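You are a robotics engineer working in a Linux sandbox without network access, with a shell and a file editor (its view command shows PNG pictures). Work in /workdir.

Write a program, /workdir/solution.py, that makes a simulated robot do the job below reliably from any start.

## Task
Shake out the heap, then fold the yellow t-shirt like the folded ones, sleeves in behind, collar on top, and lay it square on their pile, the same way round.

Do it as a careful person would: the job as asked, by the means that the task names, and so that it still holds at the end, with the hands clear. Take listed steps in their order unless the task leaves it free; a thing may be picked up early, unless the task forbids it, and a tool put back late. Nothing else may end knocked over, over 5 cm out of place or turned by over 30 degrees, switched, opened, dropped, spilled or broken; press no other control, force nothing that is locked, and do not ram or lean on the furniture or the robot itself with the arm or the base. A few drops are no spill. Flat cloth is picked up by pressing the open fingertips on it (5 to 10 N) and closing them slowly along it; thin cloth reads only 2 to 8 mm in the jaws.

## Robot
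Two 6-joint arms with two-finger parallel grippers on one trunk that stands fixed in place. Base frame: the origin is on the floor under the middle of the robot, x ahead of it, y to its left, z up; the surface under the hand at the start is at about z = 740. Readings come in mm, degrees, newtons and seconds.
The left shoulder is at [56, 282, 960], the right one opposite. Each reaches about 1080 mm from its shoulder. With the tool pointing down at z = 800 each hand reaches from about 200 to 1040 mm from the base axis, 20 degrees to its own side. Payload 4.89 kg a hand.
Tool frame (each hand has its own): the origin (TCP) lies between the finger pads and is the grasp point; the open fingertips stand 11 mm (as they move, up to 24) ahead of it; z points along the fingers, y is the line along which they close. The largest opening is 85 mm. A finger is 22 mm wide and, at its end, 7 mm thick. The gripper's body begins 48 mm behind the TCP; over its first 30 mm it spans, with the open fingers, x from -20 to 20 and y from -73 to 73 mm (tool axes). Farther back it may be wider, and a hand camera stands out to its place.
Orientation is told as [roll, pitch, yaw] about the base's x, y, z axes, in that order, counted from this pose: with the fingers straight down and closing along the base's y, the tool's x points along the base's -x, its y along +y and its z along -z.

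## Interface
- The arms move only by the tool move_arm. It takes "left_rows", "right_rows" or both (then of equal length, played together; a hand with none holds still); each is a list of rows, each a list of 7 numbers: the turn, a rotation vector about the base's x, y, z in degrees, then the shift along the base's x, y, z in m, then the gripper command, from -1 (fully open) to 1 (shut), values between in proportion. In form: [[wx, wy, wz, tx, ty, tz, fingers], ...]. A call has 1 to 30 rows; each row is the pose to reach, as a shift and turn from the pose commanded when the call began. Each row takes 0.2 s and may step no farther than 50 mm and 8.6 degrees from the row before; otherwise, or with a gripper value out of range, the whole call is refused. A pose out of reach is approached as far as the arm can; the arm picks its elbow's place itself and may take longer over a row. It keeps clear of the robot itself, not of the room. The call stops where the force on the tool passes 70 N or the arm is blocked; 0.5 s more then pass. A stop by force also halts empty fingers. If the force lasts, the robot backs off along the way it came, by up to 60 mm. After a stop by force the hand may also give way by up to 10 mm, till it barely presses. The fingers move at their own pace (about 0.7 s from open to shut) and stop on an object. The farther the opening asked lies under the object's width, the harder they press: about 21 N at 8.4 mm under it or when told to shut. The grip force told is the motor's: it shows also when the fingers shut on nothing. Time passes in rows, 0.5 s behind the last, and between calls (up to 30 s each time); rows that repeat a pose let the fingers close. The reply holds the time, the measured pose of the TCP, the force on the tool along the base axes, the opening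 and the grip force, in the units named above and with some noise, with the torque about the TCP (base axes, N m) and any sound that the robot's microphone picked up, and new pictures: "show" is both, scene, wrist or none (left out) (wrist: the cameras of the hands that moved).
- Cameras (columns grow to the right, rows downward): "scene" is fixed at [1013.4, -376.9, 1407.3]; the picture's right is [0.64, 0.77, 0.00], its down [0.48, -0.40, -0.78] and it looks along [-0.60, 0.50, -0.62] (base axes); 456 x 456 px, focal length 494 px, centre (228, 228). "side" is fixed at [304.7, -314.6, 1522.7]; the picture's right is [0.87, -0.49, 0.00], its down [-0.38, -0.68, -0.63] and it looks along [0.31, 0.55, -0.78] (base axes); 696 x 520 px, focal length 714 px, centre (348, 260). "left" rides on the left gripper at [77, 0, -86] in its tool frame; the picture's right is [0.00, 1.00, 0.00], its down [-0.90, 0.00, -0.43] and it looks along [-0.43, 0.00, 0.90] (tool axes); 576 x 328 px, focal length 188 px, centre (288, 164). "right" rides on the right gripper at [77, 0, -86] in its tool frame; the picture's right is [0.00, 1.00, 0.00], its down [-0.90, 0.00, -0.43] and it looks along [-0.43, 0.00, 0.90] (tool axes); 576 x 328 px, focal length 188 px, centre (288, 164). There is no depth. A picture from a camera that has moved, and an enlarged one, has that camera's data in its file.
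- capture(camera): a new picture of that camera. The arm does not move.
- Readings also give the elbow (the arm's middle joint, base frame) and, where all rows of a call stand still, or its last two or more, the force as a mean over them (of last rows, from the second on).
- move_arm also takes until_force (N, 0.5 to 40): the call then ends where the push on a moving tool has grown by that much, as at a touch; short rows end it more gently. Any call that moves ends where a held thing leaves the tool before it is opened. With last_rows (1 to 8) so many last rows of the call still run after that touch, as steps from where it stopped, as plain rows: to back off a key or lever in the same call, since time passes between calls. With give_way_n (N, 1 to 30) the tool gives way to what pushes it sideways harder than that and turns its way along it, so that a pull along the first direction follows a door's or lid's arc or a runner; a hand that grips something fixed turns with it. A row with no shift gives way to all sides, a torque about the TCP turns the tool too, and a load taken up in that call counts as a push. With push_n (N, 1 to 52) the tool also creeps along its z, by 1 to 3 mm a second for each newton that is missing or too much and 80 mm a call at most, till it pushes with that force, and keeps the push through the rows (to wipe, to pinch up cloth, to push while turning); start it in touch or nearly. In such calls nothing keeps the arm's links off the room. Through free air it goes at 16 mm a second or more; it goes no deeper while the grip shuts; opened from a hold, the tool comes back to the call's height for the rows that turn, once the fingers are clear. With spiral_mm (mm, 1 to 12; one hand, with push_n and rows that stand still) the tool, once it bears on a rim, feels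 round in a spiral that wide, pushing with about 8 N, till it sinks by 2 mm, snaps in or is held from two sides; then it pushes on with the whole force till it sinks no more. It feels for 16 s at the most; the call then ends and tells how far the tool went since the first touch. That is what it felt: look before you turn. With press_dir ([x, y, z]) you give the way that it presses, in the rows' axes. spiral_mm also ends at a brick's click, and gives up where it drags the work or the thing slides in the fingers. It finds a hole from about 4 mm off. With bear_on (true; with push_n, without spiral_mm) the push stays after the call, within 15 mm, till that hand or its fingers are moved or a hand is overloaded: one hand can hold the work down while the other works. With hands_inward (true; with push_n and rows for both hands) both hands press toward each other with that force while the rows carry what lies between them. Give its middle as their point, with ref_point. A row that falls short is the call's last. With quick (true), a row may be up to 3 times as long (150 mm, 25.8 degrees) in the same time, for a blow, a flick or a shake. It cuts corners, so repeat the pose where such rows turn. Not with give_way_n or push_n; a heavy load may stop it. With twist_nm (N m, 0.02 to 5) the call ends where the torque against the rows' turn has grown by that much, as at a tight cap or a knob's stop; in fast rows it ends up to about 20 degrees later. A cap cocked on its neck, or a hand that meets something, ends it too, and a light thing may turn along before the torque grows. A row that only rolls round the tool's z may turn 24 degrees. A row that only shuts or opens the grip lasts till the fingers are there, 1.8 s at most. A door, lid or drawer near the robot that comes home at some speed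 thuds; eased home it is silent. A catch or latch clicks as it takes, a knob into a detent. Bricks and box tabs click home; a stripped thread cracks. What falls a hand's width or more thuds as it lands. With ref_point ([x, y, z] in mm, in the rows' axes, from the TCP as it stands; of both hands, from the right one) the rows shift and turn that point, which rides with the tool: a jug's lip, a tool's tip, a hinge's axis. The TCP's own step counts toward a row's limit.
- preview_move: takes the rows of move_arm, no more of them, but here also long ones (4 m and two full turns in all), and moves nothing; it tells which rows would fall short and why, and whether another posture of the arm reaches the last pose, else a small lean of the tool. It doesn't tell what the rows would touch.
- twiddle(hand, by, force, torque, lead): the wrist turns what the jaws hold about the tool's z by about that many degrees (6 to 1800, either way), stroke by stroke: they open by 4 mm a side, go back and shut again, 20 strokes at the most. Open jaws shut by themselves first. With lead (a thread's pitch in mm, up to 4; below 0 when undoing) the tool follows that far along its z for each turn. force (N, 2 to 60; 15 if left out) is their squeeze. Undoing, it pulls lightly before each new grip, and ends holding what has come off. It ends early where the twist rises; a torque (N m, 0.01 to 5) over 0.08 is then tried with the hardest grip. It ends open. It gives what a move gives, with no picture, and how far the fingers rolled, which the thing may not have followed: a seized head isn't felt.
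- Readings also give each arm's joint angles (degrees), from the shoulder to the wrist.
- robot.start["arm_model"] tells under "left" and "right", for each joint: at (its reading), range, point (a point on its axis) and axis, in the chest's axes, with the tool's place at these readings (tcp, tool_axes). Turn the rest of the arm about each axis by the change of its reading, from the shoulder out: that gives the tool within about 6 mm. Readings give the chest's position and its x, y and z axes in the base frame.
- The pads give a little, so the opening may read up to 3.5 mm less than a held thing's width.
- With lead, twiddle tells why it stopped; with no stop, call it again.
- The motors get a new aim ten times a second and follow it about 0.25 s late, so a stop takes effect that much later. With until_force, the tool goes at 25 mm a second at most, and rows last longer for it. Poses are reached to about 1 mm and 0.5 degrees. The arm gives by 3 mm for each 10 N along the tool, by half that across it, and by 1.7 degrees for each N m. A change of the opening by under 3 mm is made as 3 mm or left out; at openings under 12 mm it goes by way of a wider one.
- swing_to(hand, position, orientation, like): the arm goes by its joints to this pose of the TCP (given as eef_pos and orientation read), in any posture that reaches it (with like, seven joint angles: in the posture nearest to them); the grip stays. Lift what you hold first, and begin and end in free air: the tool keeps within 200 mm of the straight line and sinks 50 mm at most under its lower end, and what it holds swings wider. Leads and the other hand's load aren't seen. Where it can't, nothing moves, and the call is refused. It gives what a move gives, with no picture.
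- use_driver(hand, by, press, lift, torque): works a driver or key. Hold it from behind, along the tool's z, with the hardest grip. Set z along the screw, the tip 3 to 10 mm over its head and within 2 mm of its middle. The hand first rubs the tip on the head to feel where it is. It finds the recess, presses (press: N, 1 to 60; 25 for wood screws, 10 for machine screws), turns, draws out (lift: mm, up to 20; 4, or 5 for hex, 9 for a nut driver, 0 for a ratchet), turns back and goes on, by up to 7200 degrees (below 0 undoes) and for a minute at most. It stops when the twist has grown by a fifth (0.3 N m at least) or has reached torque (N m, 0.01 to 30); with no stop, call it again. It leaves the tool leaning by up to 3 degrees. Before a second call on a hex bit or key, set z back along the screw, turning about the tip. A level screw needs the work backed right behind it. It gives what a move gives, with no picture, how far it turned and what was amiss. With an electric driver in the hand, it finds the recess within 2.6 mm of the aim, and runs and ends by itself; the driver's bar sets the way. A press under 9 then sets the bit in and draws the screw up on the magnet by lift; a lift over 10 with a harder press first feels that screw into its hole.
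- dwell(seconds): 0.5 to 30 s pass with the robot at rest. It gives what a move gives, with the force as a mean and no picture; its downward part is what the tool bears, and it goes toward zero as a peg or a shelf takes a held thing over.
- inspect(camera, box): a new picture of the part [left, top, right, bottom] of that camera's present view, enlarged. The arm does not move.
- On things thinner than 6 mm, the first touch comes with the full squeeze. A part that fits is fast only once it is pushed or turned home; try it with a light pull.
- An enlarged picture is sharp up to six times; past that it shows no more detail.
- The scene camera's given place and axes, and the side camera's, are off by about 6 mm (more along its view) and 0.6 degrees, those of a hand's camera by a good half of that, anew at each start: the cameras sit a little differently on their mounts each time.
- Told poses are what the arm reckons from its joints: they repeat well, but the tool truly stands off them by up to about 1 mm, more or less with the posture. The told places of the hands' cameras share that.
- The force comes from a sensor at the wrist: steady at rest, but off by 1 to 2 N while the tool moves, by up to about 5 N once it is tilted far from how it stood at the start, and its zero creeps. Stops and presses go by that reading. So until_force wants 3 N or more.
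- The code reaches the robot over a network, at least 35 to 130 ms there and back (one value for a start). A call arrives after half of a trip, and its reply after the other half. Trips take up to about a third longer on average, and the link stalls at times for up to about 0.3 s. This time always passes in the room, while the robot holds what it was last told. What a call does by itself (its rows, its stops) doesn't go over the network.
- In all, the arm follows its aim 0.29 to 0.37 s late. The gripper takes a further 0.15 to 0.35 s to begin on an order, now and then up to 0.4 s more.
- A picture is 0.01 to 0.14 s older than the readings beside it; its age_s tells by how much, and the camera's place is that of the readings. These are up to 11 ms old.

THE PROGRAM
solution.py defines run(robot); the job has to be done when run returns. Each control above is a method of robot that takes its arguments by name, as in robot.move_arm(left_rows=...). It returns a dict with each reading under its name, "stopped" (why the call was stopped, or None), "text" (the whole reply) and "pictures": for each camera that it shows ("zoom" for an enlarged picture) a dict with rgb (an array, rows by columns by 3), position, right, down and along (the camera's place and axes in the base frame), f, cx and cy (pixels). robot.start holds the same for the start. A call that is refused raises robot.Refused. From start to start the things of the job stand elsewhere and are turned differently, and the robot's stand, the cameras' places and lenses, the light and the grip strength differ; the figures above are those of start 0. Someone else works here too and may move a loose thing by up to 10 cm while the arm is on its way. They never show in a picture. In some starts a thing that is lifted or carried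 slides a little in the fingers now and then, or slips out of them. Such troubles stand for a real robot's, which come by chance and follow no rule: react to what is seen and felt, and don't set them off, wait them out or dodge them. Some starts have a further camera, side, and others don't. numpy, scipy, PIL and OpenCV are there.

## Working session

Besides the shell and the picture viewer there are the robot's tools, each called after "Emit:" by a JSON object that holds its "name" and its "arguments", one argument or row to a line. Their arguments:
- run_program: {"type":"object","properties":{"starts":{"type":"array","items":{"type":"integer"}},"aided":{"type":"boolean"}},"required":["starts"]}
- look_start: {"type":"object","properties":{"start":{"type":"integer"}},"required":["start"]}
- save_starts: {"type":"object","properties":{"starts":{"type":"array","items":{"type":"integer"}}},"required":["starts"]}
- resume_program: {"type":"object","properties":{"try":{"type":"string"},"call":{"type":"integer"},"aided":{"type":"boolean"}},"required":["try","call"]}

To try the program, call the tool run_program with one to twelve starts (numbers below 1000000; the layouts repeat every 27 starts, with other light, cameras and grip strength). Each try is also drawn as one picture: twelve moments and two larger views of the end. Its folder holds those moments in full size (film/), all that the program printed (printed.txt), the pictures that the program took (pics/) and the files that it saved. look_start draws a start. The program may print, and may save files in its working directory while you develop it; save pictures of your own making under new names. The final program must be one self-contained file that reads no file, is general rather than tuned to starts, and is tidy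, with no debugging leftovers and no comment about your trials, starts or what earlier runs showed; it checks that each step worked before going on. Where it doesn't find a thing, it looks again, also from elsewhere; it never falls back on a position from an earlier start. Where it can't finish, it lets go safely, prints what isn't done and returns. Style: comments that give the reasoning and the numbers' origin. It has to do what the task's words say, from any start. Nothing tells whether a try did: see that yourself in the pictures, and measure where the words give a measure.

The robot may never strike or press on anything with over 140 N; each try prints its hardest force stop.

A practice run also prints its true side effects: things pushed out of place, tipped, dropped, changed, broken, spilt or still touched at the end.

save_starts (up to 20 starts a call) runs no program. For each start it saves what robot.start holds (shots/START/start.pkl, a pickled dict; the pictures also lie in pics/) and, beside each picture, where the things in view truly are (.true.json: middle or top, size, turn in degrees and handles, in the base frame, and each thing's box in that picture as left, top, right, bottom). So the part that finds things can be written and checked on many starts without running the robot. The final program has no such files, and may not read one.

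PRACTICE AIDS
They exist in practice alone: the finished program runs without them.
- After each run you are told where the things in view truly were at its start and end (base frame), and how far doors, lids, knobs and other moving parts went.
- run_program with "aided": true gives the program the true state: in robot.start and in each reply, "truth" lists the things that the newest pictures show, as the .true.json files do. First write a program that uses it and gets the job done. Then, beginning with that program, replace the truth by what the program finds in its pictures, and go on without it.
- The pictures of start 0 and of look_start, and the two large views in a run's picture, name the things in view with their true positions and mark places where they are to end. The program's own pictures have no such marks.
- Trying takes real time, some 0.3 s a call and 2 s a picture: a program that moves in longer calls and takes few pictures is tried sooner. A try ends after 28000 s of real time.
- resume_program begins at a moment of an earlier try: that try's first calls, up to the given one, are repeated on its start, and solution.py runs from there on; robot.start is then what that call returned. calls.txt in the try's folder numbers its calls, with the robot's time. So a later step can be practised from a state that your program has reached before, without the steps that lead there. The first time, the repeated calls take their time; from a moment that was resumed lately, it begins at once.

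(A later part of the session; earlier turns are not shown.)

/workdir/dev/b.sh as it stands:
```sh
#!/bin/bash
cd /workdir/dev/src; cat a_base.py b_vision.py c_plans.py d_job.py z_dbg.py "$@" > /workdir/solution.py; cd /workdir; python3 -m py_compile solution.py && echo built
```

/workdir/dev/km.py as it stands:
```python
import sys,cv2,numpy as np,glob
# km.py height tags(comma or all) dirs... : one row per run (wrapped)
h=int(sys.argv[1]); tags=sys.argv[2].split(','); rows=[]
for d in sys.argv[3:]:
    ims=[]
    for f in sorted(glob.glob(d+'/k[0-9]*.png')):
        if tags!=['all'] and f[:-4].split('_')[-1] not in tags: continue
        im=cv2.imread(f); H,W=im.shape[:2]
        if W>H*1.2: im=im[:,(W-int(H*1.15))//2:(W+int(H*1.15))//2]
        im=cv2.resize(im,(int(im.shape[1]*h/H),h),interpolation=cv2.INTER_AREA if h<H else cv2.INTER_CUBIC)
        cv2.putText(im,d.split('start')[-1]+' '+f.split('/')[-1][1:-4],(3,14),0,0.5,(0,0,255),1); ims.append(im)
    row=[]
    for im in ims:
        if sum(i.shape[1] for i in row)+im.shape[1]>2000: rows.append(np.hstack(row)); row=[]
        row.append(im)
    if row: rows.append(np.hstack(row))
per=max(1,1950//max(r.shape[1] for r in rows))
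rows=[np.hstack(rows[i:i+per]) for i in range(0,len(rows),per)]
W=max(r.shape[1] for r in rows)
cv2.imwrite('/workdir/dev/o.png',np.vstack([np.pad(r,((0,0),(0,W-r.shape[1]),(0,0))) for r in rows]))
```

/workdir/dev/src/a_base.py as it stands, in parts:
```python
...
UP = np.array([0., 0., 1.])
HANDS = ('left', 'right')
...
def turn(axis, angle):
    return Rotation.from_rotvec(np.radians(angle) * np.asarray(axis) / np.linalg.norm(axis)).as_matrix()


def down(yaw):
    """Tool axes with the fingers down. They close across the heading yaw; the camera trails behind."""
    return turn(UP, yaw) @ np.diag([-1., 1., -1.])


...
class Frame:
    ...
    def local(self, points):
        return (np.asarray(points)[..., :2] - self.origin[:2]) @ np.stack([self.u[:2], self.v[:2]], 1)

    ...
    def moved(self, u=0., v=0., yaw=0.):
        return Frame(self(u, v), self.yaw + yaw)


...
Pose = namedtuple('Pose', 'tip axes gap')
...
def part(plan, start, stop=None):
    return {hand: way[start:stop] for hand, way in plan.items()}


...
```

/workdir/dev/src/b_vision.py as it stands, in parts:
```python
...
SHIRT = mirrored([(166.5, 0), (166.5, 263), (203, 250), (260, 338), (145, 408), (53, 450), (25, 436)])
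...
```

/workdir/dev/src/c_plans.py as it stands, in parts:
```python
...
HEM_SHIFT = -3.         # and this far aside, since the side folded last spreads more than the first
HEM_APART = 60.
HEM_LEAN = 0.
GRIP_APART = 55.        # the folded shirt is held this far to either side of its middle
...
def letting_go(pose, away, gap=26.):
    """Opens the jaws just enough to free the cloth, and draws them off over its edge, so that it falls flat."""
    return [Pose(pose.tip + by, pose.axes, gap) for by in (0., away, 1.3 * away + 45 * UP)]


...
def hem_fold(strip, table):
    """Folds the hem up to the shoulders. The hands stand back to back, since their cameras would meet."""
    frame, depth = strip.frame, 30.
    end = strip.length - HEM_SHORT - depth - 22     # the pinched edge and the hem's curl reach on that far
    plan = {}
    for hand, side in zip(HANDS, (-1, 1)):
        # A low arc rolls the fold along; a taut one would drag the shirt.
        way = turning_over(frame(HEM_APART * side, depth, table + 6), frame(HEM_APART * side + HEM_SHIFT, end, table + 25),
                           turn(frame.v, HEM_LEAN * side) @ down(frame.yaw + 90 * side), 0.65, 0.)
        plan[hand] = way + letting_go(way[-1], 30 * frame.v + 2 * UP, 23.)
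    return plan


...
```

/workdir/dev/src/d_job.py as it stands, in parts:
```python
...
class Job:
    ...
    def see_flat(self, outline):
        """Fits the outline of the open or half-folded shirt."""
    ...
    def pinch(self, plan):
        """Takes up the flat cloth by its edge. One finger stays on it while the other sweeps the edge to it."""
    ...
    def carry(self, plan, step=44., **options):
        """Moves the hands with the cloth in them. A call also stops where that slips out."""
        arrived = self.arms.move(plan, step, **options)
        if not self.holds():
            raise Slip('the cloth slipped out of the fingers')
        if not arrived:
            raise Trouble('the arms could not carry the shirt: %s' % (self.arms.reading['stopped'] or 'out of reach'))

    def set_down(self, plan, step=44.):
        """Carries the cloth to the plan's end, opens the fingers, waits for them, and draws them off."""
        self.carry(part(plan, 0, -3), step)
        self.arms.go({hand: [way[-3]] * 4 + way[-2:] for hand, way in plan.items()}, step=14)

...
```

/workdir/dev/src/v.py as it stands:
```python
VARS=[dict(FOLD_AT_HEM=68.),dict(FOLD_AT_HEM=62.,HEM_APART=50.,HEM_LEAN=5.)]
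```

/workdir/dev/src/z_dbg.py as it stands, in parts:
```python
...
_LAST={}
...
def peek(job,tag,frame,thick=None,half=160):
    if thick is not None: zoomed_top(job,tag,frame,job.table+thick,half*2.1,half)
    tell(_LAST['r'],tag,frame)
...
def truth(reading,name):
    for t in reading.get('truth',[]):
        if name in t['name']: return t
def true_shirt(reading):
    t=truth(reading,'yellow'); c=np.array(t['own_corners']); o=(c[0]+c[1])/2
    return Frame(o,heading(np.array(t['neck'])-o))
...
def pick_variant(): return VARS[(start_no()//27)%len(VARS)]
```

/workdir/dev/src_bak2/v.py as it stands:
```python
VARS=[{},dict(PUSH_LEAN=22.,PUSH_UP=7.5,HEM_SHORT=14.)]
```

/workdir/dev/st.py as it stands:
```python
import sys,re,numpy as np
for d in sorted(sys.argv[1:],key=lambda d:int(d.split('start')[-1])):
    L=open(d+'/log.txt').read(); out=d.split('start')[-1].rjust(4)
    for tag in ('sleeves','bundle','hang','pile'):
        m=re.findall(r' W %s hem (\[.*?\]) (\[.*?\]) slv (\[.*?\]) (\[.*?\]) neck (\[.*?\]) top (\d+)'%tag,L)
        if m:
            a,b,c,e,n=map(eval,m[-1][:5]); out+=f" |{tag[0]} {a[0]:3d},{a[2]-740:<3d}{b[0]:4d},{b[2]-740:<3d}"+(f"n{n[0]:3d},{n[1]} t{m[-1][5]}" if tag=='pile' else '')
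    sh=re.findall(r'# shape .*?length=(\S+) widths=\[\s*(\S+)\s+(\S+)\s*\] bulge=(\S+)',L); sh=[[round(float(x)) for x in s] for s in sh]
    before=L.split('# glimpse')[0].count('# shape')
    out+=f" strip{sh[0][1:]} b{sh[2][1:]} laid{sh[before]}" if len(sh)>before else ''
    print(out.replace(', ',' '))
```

```bash
cd /workdir/dev/src; cat > t14.py <<'E'
B=dict(p='side',roll=40,z=10,st=8,su=132.5)
VARS=[dict(B,**v) for v in [{},dict(z=18),dict(roll=55,z=14,st=14),dict(p='hem',su=130,z=12,st=0),dict(p='hem',su=105,z=12,st=0),dict(roll=40,z=14,st=0)]]
def main(robot):
    self=Job(robot); V=pick_variant(); arms=self.arms; self.shirt=true_shirt(robot.start).moved(v=225); T=740.
    side={'left':-1,'right':1}
    def rep(S):
        peek(self,'flat',self.shirt,2,300); t=truth(_LAST['r'],'yellow'); c=np.array(t['own_corners'])[:2]; print(np.c_[S.local(c),c[:,2]-740].round().astype(int).ravel(),end=' ')
    for i in range(3):
        S=self.see_flat(SHIRT).frame
        if i: rep(S)
        if V['p']=='side': v0,ax,out=25,{h:down(S.yaw) for h in HANDS},{h:side[h]*S.u for h in HANDS}
        else: v0,ax,out=32,{h:down(S.yaw+90*side[h]) for h in HANDS},{h:-S.v for h in HANDS}
        def held(h,rise,u=0,v=0,z=0,roll=0): return Pose(S(side[h]*(V['su']+u),v0+1.25*(np.hypot(rise,60)-60)+v,T+3+rise+z),turn(np.cross(UP,out[h]),roll)@ax[h],0.)
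        lift={h:[held(h,r) for r in np.linspace(0,230,9)] for h in HANDS}
        flick={h:([held(h,230,v=-50,z=-70)]*2+[held(h,230)]*2)*3+[held(h,230)]*2 for h in HANDS}
        spread={h:[held(h,230*(1-d),V['st']*d,-8*d,(V['z']-3)*d,V['roll']*d) for d in np.linspace(0,1,9)] for h in HANDS}
        spread={h:w+letting_go(w[-1],30*out[h]+14*UP,23.) for h,w in spread.items()}
        self.pinch(lift); self.carry(part(lift,1)); self.carry(flick,step=140,quick=True); self.set_down(spread,step=35)
    rep(self.see_flat(SHIRT).frame); print(*V.values())
E
../b.sh t14.py
```

```text
built
```

Emit:
{"name": "run_program", "arguments": {
  "starts": [22,49,76,103,130,157],
  "aided": true
}}

```text
start 22: the program ran to its end; ended at 80 s after 37 calls; force stops 0; side effects: none; picture: runs/041_start22/film.png
truly, at the start (base frame, mm): yellow t-shirt middle [641.0, 28.0, 742.0], its own corners (two of the hem, then the upper outer ends) [[613.0, -256.0, 742.0], [363.0, -36.0, 742.0], [527.0, 281.0, 743.0], [907.0, -53.0, 743.0]], the middle of its top edge [775.0, 180.0, 742.0], 100% lying open; folded green t-shirt middle [823.0, -303.0, 771.0], turned -44.0 degrees; folded blue t-shirt middle [836.0, -301.0, 750.0], turned -47.0 degrees
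truly, at the end (base frame, mm): yellow t-shirt middle [625.0, 4.0, 743.0], its own corners (two of the hem, then the upper outer ends) [[602.0, -271.0, 742.0], [358.0, -65.0, 753.0], [507.0, 252.0, 742.0], [887.0, -73.0, 741.0]], the middle of its top edge [755.0, 157.0, 742.0], 100% lying open
[ 154    0    6 -154   -2    4] [ 159    1    2 -155   -1    6] [ 165    4    2 -154    1   13] side 40 10 8 132.5

start 49: the program ran to its end; ended at 84 s after 37 calls; force stops 0; side effects: none; picture: runs/041_start49/film.png
truly, at the start (base frame, mm): yellow t-shirt middle [641.0, 28.0, 742.0], its own corners (two of the hem, then the upper outer ends) [[613.0, -256.0, 742.0], [363.0, -36.0, 742.0], [527.0, 281.0, 743.0], [907.0, -53.0, 743.0]], the middle of its top edge [775.0, 180.0, 742.0], 100% lying open; folded green t-shirt middle [823.0, -303.0, 771.0], turned -44.0 degrees; folded blue t-shirt middle [836.0, -301.0, 750.0], turned -47.0 degrees
truly, at the end (base frame, mm): yellow t-shirt middle [615.0, 12.0, 742.0], its own corners (two of the hem, then the upper outer ends) [[585.0, -263.0, 744.0], [347.0, -57.0, 750.0], [503.0, 264.0, 741.0], [877.0, -72.0, 741.0]], the middle of its top edge [749.0, 162.0, 742.0], 100% lying open
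[ 160    3    5 -153    4   10] [ 159    4    4 -152    2   13] [ 158    4    4 -156    1   10] side 40 18 8 132.5

start 76: the program ran to its end; ended at 21 s after 9 calls; force stops 0; side effects: kid tee is still touched; picture: runs/041_start76/film.png
truly, at the start (base frame, mm): yellow t-shirt middle [641.0, 28.0, 742.0], its own corners (two of the hem, then the upper outer ends) [[613.0, -256.0, 742.0], [363.0, -36.0, 742.0], [527.0, 281.0, 743.0], [907.0, -53.0, 743.0]], the middle of its top edge [775.0, 180.0, 742.0], 100% lying open; folded green t-shirt middle [823.0, -303.0, 771.0], turned -44.0 degrees; folded blue t-shirt middle [836.0, -301.0, 750.0], turned -47.0 degrees
truly, at the end (base frame, mm): yellow t-shirt middle [635.0, 15.0, 745.0], its own corners (two of the hem, then the upper outer ends) [[592.0, -244.0, 751.0], [376.0, -48.0, 766.0], [521.0, 267.0, 743.0], [898.0, -63.0, 742.0]], the middle of its top edge [767.0, 167.0, 742.0], 100% lying open; folded green t-shirt middle [823.0, -303.0, 771.0], turned -44.0 degrees; folded blue t-shirt middle [836.0, -301.0, 750.0], turned -47.0 degrees
EXC Trouble('the arms could not carry the shirt: out of reach')

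start 103: the program ran to its end; ended at 12 s after 6 calls; force stops 0; side effects: kid tee is still touched; picture: runs/041_start103/film.png
truly, at the start (base frame, mm): yellow t-shirt middle [641.0, 28.0, 742.0], its own corners (two of the hem, then the upper outer ends) [[613.0, -256.0, 742.0], [363.0, -36.0, 742.0], [527.0, 281.0, 743.0], [907.0, -53.0, 743.0]], the middle of its top edge [775.0, 180.0, 742.0], 100% lying open; folded green t-shirt middle [823.0, -303.0, 771.0], turned -44.0 degrees; folded blue t-shirt middle [836.0, -301.0, 750.0], turned -47.0 degrees
truly, at the end (base frame, mm): yellow t-shirt middle [639.0, 27.0, 743.0], its own corners (two of the hem, then the upper outer ends) [[615.0, -230.0, 760.0], [381.0, -34.0, 747.0], [523.0, 277.0, 742.0], [904.0, -54.0, 743.0]], the middle of its top edge [771.0, 178.0, 742.0], 100% lying open; folded green t-shirt middle [823.0, -303.0, 771.0], turned -44.0 degrees; folded blue t-shirt middle [836.0, -301.0, 750.0], turned -47.0 degrees
EXC Miss('the fingers did not catch the cloth')

start 130: the program ran to its end; ended at 82 s after 35 calls; force stops 0; side effects: none; picture: runs/041_start130/film.png
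truly, at the start (base frame, mm): yellow t-shirt middle [641.0, 28.0, 742.0], its own corners (two of the hem, then the upper outer ends) [[613.0, -256.0, 742.0], [363.0, -36.0, 742.0], [527.0, 281.0, 743.0], [907.0, -53.0, 743.0]], the middle of its top edge [775.0, 180.0, 742.0], 100% lying open; folded green t-shirt middle [823.0, -303.0, 771.0], turned -44.0 degrees; folded blue t-shirt middle [836.0, -301.0, 750.0], turned -47.0 degrees
truly, at the end (base frame, mm): yellow t-shirt middle [611.0, -9.0, 743.0], its own corners (two of the hem, then the upper outer ends) [[587.0, -244.0, 741.0], [381.0, -79.0, 742.0], [496.0, 242.0, 742.0], [873.0, -89.0, 741.0]], the middle of its top edge [743.0, 142.0, 742.0], 99% lying open
[ 144   21    2 -141   18    2] [ 133   21    2 -140   22    2] [ 133   39    1 -130   27    2] hem 40 12 0 105

start 157: the program ran to its end; ended at 79 s after 35 calls; force stops 0; side effects: none; picture: runs/041_start157/film.png
truly, at the start (base frame, mm): yellow t-shirt middle [641.0, 28.0, 742.0], its own corners (two of the hem, then the upper outer ends) [[613.0, -256.0, 742.0], [363.0, -36.0, 742.0], [527.0, 281.0, 743.0], [907.0, -53.0, 743.0]], the middle of its top edge [775.0, 180.0, 742.0], 100% lying open; folded green t-shirt middle [823.0, -303.0, 771.0], turned -44.0 degrees; folded blue t-shirt middle [836.0, -301.0, 750.0], turned -47.0 degrees
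truly, at the end (base frame, mm): yellow t-shirt middle [620.0, 8.0, 743.0], its own corners (two of the hem, then the upper outer ends) [[579.0, -253.0, 743.0], [357.0, -59.0, 742.0], [507.0, 260.0, 741.0], [882.0, -76.0, 741.0]], the middle of its top edge [755.0, 159.0, 742.0], 100% lying open
[ 160    1    4 -142    1    2] [ 151    6    3 -163    3    2] [ 136    8    3 -159    4    2] side 40 14 0 132.5
```

```bash
cd /workdir/dev/src; python3 - <<'E'
p='c_plans.py'; s=open(p).read()
s=s.replace("HEM_APART = 60.\nHEM_LEAN = 0.","HEM_APART = 50.\nHEM_LEAN = 5.").replace("frame, depth = strip.frame, 30.","frame, depth = strip.frame, HEM_DEPTH").replace("HEM_APART = 50.","HEM_DEPTH = 32.\nHEM_APART = 50.")
open(p,'w').write(s)
E
echo 'VARS=[dict(FOLD_AT_HEM=69.),dict(FOLD_AT_HEM=72.)]' > v.py; ../b.sh v.py
```

```text
built
```

Emit:
{"name": "run_program", "arguments": {
  "starts": [4,7,11,13,17,23,33,46,48,49,51,53],
  "aided": true
}}

```text
start 4: the program ran to its end; ended at 219 s after 101 calls; force stops 0; side effects: none; picture: runs/042_start4/film.png
truly, at the start (base frame, mm): yellow t-shirt middle [645.0, -82.0, 742.0], its own corners (two of the hem, then the upper outer ends) [[601.0, -364.0, 742.0], [364.0, -130.0, 742.0], [545.0, 177.0, 743.0], [905.0, -177.0, 742.0]], the middle of its top edge [787.0, 63.0, 742.0], 100% lying open; folded green t-shirt middle [807.0, -448.0, 771.0], turned -44.0 degrees; folded blue t-shirt middle [819.0, -445.0, 750.0], turned -46.0 degrees
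truly, at the end (base frame, mm): yellow t-shirt middle [800.0, -449.0, 795.0], its own corners (two of the hem, then the upper outer ends) [[823.0, -370.0, 785.0], [875.0, -413.0, 786.0], [806.0, -386.0, 804.0], [870.0, -441.0, 794.0]], the middle of its top edge [887.0, -363.0, 778.0], 28% lying open; folded green t-shirt middle [803.0, -446.0, 771.0], turned -45.0 degrees; folded blue t-shirt middle [815.0, -442.0, 750.0], turned -45.0 degrees
Measured: the shirt lies within 8 mm of the edges of the pile, 9 mm of its size and 1 degrees of its direction, and sticks out by 2 mm
Done: the shirt lies folded on the pile.

start 7: the program ran to its end; ended at 183 s after 93 calls; force stops 0; side effects: none; picture: runs/042_start7/film.png
truly, at the start (base frame, mm): yellow t-shirt middle [627.0, -6.0, 742.0], its own corners (two of the hem, then the upper outer ends) [[588.0, -289.0, 742.0], [347.0, -59.0, 742.0], [524.0, 251.0, 743.0], [889.0, -98.0, 743.0]], the middle of its top edge [767.0, 140.0, 742.0], 100% lying open; folded green t-shirt middle [777.0, -338.0, 771.0], turned -44.0 degrees; folded blue t-shirt middle [791.0, -336.0, 750.0], turned -47.0 degrees
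truly, at the end (base frame, mm): yellow t-shirt middle [766.0, -343.0, 796.0], its own corners (two of the hem, then the upper outer ends) [[784.0, -261.0, 790.0], [828.0, -316.0, 785.0], [793.0, -278.0, 799.0], [832.0, -325.0, 788.0]], the middle of its top edge [861.0, -252.0, 776.0], 30% lying open; folded green t-shirt middle [777.0, -338.0, 771.0], turned -44.0 degrees; folded blue t-shirt middle [791.0, -336.0, 750.0], turned -47.0 degrees
Measured: the shirt lies within 9 mm of the edges of the pile, 15 mm of its size and 2 degrees of its direction, and sticks out by 2 mm
Done: the shirt lies folded on the pile.

start 11: the program ran to its end; ended at 194 s after 93 calls; force stops 0; side effects: none; picture: runs/042_start11/film.png
truly, at the start (base frame, mm): yellow t-shirt middle [615.0, -19.0, 742.0], its own corners (two of the hem, then the upper outer ends) [[574.0, -301.0, 742.0], [334.0, -70.0, 742.0], [512.0, 239.0, 743.0], [876.0, -111.0, 743.0]], the middle of its top edge [755.0, 127.0, 742.0], 100% lying open; folded green t-shirt middle [797.0, -353.0, 771.0], turned -42.0 degrees; folded blue t-shirt middle [810.0, -348.0, 750.0], turned -45.0 degrees
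truly, at the end (base frame, mm): yellow t-shirt middle [787.0, -365.0, 798.0], its own corners (two of the hem, then the upper outer ends) [[801.0, -289.0, 792.0], [830.0, -331.0, 785.0], [824.0, -288.0, 791.0], [865.0, -334.0, 793.0]], the middle of its top edge [868.0, -275.0, 783.0], 28% lying open; folded green t-shirt middle [797.0, -353.0, 771.0], turned -42.0 degrees; folded blue t-shirt middle [810.0, -348.0, 750.0], turned -45.0 degrees
Measured: the shirt lies within 13 mm of the edges of the pile, 17 mm of its size and 0 degrees of its direction, and sticks out by 2 mm
Done: the shirt lies folded on the pile.

start 13: the program ran to its end; ended at 209 s after 101 calls; force stops 0; side effects: none; picture: runs/042_start13/film.png
truly, at the start (base frame, mm): yellow t-shirt middle [623.0, 27.0, 742.0], its own corners (two of the hem, then the upper outer ends) [[599.0, -258.0, 742.0], [346.0, -42.0, 742.0], [505.0, 278.0, 743.0], [889.0, -50.0, 743.0]], the middle of its top edge [754.0, 181.0, 742.0], 100% lying open; folded green t-shirt middle [837.0, -404.0, 771.0], turned -48.0 degrees; folded blue t-shirt middle [852.0, -406.0, 750.0], turned -51.0 degrees
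truly, at the end (base frame, mm): yellow t-shirt middle [819.0, -412.0, 797.0], its own corners (two of the hem, then the upper outer ends) [[839.0, -325.0, 786.0], [884.0, -401.0, 788.0], [841.0, -336.0, 792.0], [895.0, -408.0, 786.0]], the middle of its top edge [912.0, -320.0, 779.0], 28% lying open; folded green t-shirt middle [829.0, -405.0, 771.0], turned -50.0 degrees; folded blue t-shirt middle [843.0, -405.0, 750.0], turned -50.0 degrees
Measured: the shirt lies within 12 mm of the edges of the pile, 20 mm of its size and 3 degrees of its direction, and sticks out by 3 mm
Done: the shirt lies folded on the pile.

start 17: the program ran to its end; ended at 211 s after 101 calls; force stops 0; side effects: none; picture: runs/042_start17/film.png
truly, at the start (base frame, mm): yellow t-shirt middle [659.0, -41.0, 742.0], its own corners (two of the hem, then the upper outer ends) [[607.0, -322.0, 742.0], [377.0, -81.0, 742.0], [567.0, 220.0, 743.0], [917.0, -144.0, 743.0]], the middle of its top edge [806.0, 99.0, 742.0], 100% lying open; folded green t-shirt middle [844.0, -445.0, 771.0], turned -44.0 degrees; folded blue t-shirt middle [857.0, -443.0, 750.0], turned -47.0 degrees
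truly, at the end (base frame, mm): yellow t-shirt middle [836.0, -451.0, 796.0], its own corners (two of the hem, then the upper outer ends) [[864.0, -361.0, 785.0], [904.0, -431.0, 786.0], [844.0, -380.0, 801.0], [895.0, -448.0, 790.0]], the middle of its top edge [927.0, -362.0, 777.0], 29% lying open; folded green t-shirt middle [840.0, -444.0, 771.0], turned -46.0 degrees; folded blue t-shirt middle [852.0, -442.0, 750.0], turned -46.0 degrees
Measured: the shirt lies within 9 mm of the edges of the pile, 14 mm of its size and 1 degrees of its direction, and sticks out by 2 mm
Done: the shirt lies folded on the pile.

start 23: the program ran to its end; ended at 212 s after 101 calls; force stops 0; side effects: none; picture: runs/042_start23/film.png
truly, at the start (base frame, mm): yellow t-shirt middle [635.0, -120.0, 742.0], its own corners (two of the hem, then the upper outer ends) [[574.0, -399.0, 742.0], [351.0, -151.0, 742.0], [551.0, 144.0, 743.0], [889.0, -230.0, 743.0]], the middle of its top edge [785.0, 16.0, 742.0], 100% lying open
truly, at the end (base frame, mm): yellow t-shirt middle [885.0, -491.0, 796.0], its own corners (two of the hem, then the upper outer ends) [[874.0, -418.0, 785.0], [966.0, -473.0, 784.0], [930.0, -421.0, 782.0], [945.0, -479.0, 785.0]], the middle of its top edge [946.0, -385.0, 774.0], 31% lying open; folded green t-shirt middle [881.0, -485.0, 771.0], turned -35.0 degrees; folded blue t-shirt middle [889.0, -475.0, 750.0], turned -35.0 degrees
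Measured: the shirt lies within 19 mm of the edges of the pile, 24 mm of its size and 2 degrees of its direction, and sticks out by 3 mm
Done: the shirt lies folded on the pile.

start 33: the program ran to its end; ended at 211 s after 101 calls; force stops 0; side effects: none; picture: runs/042_start33/film.png
truly, at the start (base frame, mm): yellow t-shirt middle [656.0, -30.0, 742.0], its own corners (two of the hem, then the upper outer ends) [[606.0, -311.0, 742.0], [374.0, -73.0, 742.0], [562.0, 230.0, 743.0], [914.0, -131.0, 743.0]], the middle of its top edge [801.0, 111.0, 742.0], 100% lying open; folded green t-shirt middle [893.0, -380.0, 771.0], turned -38.0 degrees; folded blue t-shirt middle [904.0, -371.0, 750.0], turned -40.0 degrees
truly, at the end (base frame, mm): yellow t-shirt middle [877.0, -390.0, 795.0], its own corners (two of the hem, then the upper outer ends) [[891.0, -328.0, 786.0], [933.0, -362.0, 785.0], [911.0, -309.0, 795.0], [938.0, -385.0, 795.0]], the middle of its top edge [960.0, -283.0, 780.0], 30% lying open; folded green t-shirt middle [890.0, -377.0, 771.0], turned -40.0 degrees; folded blue t-shirt middle [900.0, -368.0, 750.0], turned -40.0 degrees
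Measured: the shirt lies within 14 mm of the edges of the pile, 21 mm of its size and 0 degrees of its direction, and sticks out by 2 mm
Done: the shirt lies folded on the pile.

start 46: the program ran to its end; ended at 217 s after 101 calls; force stops 0; side effects: none; picture: runs/042_start46/film.png
truly, at the start (base frame, mm): yellow t-shirt middle [608.0, 2.0, 742.0], its own corners (two of the hem, then the upper outer ends) [[530.0, -273.0, 742.0], [323.0, -12.0, 742.0], [541.0, 270.0, 743.0], [855.0, -125.0, 743.0]], the middle of its top edge [767.0, 128.0, 742.0], 100% lying open; folded green t-shirt middle [786.0, -419.0, 771.0], turned -56.0 degrees; folded blue t-shirt middle [801.0, -423.0, 750.0], turned -59.0 degrees
truly, at the end (base frame, mm): yellow t-shirt middle [768.0, -428.0, 795.0], its own corners (two of the hem, then the upper outer ends) [[800.0, -352.0, 788.0], [856.0, -426.0, 786.0], [788.0, -364.0, 804.0], [834.0, -425.0, 786.0]], the middle of its top edge [878.0, -357.0, 779.0], 30% lying open; folded green t-shirt middle [779.0, -420.0, 771.0], turned -58.0 degrees; folded blue t-shirt middle [794.0, -424.0, 750.0], turned -58.0 degrees
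Measured: the shirt lies within 13 mm of the edges of the pile, 20 mm of its size and 3 degrees of its direction, and sticks out by 2 mm
Done: the shirt lies folded on the pile.

start 48: the program ran to its end; ended at 196 s after 94 calls; force stops 0; side effects: none; picture: runs/042_start48/film.png
truly, at the start (base frame, mm): yellow t-shirt middle [550.0, -62.0, 742.0], its own corners (two of the hem, then the upper outer ends) [[510.0, -345.0, 742.0], [270.0, -114.0, 742.0], [447.0, 195.0, 743.0], [812.0, -154.0, 743.0]], the middle of its top edge [690.0, 84.0, 742.0], 100% lying open; folded green t-shirt middle [767.0, -416.0, 771.0], turned -52.0 degrees; folded blue t-shirt middle [784.0, -421.0, 750.0], turned -54.0 degrees
truly, at the end (base frame, mm): yellow t-shirt middle [762.0, -422.0, 795.0], its own corners (two of the hem, then the upper outer ends) [[797.0, -353.0, 785.0], [841.0, -407.0, 787.0], [782.0, -349.0, 803.0], [833.0, -411.0, 787.0]], the middle of its top edge [866.0, -348.0, 774.0], 29% lying open; folded green t-shirt middle [767.0, -416.0, 771.0], turned -52.0 degrees; folded blue t-shirt middle [784.0, -421.0, 750.0], turned -54.0 degrees
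Measured: the shirt lies within 10 mm of the edges of the pile, 13 mm of its size and 1 degrees of its direction, and sticks out by 3 mm
Done: the shirt lies folded on the pile.

start 49: the program ran to its end; ended at 190 s after 93 calls; force stops 0; side effects: none; picture: runs/042_start49/film.png
truly, at the start (base frame, mm): yellow t-shirt middle [641.0, 28.0, 742.0], its own corners (two of the hem, then the upper outer ends) [[613.0, -256.0, 742.0], [363.0, -36.0, 742.0], [527.0, 281.0, 743.0], [907.0, -53.0, 743.0]], the middle of its top edge [775.0, 180.0, 742.0], 100% lying open; folded green t-shirt middle [823.0, -303.0, 771.0], turned -44.0 degrees; folded blue t-shirt middle [836.0, -301.0, 750.0], turned -47.0 degrees
truly, at the end (base frame, mm): yellow t-shirt middle [817.0, -311.0, 795.0], its own corners (two of the hem, then the upper outer ends) [[834.0, -228.0, 787.0], [889.0, -287.0, 787.0], [824.0, -234.0, 803.0], [882.0, -305.0, 790.0]], the middle of its top edge [909.0, -220.0, 774.0], 29% lying open; folded green t-shirt middle [823.0, -303.0, 771.0], turned -44.0 degrees; folded blue t-shirt middle [836.0, -301.0, 750.0], turned -47.0 degrees
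Measured: the shirt lies within 7 mm of the edges of the pile, 13 mm of its size and 1 degrees of its direction, and sticks out by 2 mm
Done: the shirt lies folded on the pile.

start 51: the program ran to its end; ended at 212 s after 101 calls; force stops 0; side effects: none; picture: runs/042_start51/film.png
truly, at the start (base frame, mm): yellow t-shirt middle [612.0, -58.0, 742.0], its own corners (two of the hem, then the upper outer ends) [[575.0, -341.0, 742.0], [332.0, -113.0, 742.0], [507.0, 199.0, 743.0], [875.0, -147.0, 743.0]], the middle of its top edge [751.0, 90.0, 742.0], 100% lying open; folded green t-shirt middle [807.0, -431.0, 771.0], turned -22.0 degrees; folded blue t-shirt middle [818.0, -425.0, 750.0], turned -24.0 degrees
truly, at the end (base frame, mm): yellow t-shirt middle [803.0, -447.0, 796.0], its own corners (two of the hem, then the upper outer ends) [[788.0, -374.0, 784.0], [859.0, -407.0, 785.0], [784.0, -372.0, 806.0], [862.0, -411.0, 788.0]], the middle of its top edge [855.0, -327.0, 780.0], 30% lying open; folded green t-shirt middle [802.0, -433.0, 771.0], turned -20.0 degrees; folded blue t-shirt middle [812.0, -432.0, 750.0], turned -21.0 degrees
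Measured: the shirt lies within 11 mm of the edges of the pile, 17 mm of its size and 2 degrees of its direction, and sticks out by 2 mm
Done: the shirt lies folded on the pile.

start 53: the program ran to its end; ended at 185 s after 93 calls; force stops 0; side effects: none; picture: runs/042_start53/film.png
truly, at the start (base frame, mm): yellow t-shirt middle [588.0, 11.0, 742.0], its own corners (two of the hem, then the upper outer ends) [[549.0, -272.0, 742.0], [307.0, -43.0, 742.0], [484.0, 268.0, 743.0], [850.0, -80.0, 743.0]], the middle of its top edge [727.0, 158.0, 742.0], 100% lying open; folded green t-shirt middle [786.0, -349.0, 771.0], turned -42.0 degrees; folded blue t-shirt middle [799.0, -344.0, 750.0], turned -44.0 degrees
truly, at the end (base frame, mm): yellow t-shirt middle [776.0, -352.0, 797.0], its own corners (two of the hem, then the upper outer ends) [[795.0, -273.0, 787.0], [859.0, -319.0, 787.0], [767.0, -277.0, 806.0], [846.0, -327.0, 798.0]], the middle of its top edge [865.0, -263.0, 781.0], 28% lying open; folded green t-shirt middle [786.0, -349.0, 771.0], turned -42.0 degrees; folded blue t-shirt middle [799.0, -344.0, 750.0], turned -44.0 degrees
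Measured: the shirt lies within 8 mm of the edges of the pile, 12 mm of its size and 5 degrees of its direction, and sticks out by 2 mm
Done: the shirt lies folded on the pile.
```

```bash
cd /workdir; python3 dev/st.py runs/042_start*; python3 dev/km.py 300 bundle,pile runs/042_start{4,7,11,13,17,23,33,46,48,49,51,53}
```

```text
   4 |s  -1,24    2,9   |b   1,5     0,16  |h -44,115  15,117 |p -44,45   24,46 n -3,119 t818 strip[156 175 1] b[169 173 2] laid[238 166 198 2]
   7 |s   2,24    0,9   |b  -3,6    -3,21  |h -50,130  22,128 |p -47,50   23,45 n  2,121 t819 strip[151 189 3] b[177 182 1] laid[242 174 201 2]
  11 |s  -5,26   -3,12  |b  14,6    10,19  |h -36,121   0,126 |p -40,52   10,45 n  1,109 t821 strip[139 176 12] b[160 184 3] laid[244 162 196 2]
  13 |s  -7,25   -7,12  |b  -8,4   -13,16  |h -49,120  19,125 |p -57,46   30,48 n-14,119 t820 strip[142 177 6] b[163 177 3] laid[245 167 195 4]
  17 |s   7,23   -5,9   |b  -7,4    -6,15  |h -42,114  26,124 |p -46,45   32,46 n  0,120 t815 strip[153 184 2] b[174 179 1] laid[242 174 202 2]
  23 |s   0,23   -5,10  |b   7,5    -7,10  |h -54,131  54,118 |p -50,45   57,44 n -9,122 t819 strip[155 174 3] b[168 173 2] laid[244 164 222 3]
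  33 |s   8,25  -12,18  |b  -1,5   -10,18  |h -29,134  14,134 |p -32,46   22,45 n -8,119 t815 strip[155 188 2] b[176 178 1] laid[247 179 200 2]
  46 |s   3,21   -8,12  |b  -2,9   -12,12  |h -42,126  38,119 |p -49,49   45,46 n -1,118 t816 strip[160 185 4] b[180 178 1] laid[245 177 204 2]
  48 |s   1,19   -9,16  |b  -2,6   -22,8   |h -30,120  36,119 |p -30,45   39,47 n 10,121 t815 strip[158 177 2] b[171 173 3] laid[240 174 197 3]
  49 |s   4,27  -13,16  |b   0,5   -12,4   |h -43,128  25,119 |p -44,47   36,47 n  5,120 t815 strip[160 183 5] b[175 179 1] laid[240 180 189 2]
  51 |s   3,19  -17,22  |b  -3,6   -25,7   |h -38,126  22,122 |p -38,44   39,45 n  9,122 t817 strip[159 177 2] b[172 170 2] laid[246 180 190 2]
  53 |s  -1,17  -25,23  |b  -4,5   -33,6   |h -38,121  33,112 |p -43,47   36,47 n  4,118 t820 strip[154 181 2] b[171 176 1] laid[240 171 190 2]
```

```bash
cd /workdir; ls runs | tail -3; ls -la dev/o.png
```

```text
042_start51
042_start53
042_start7
-rw-r--r-- 1 agent agent 3237323 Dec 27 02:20 dev/o.png
```

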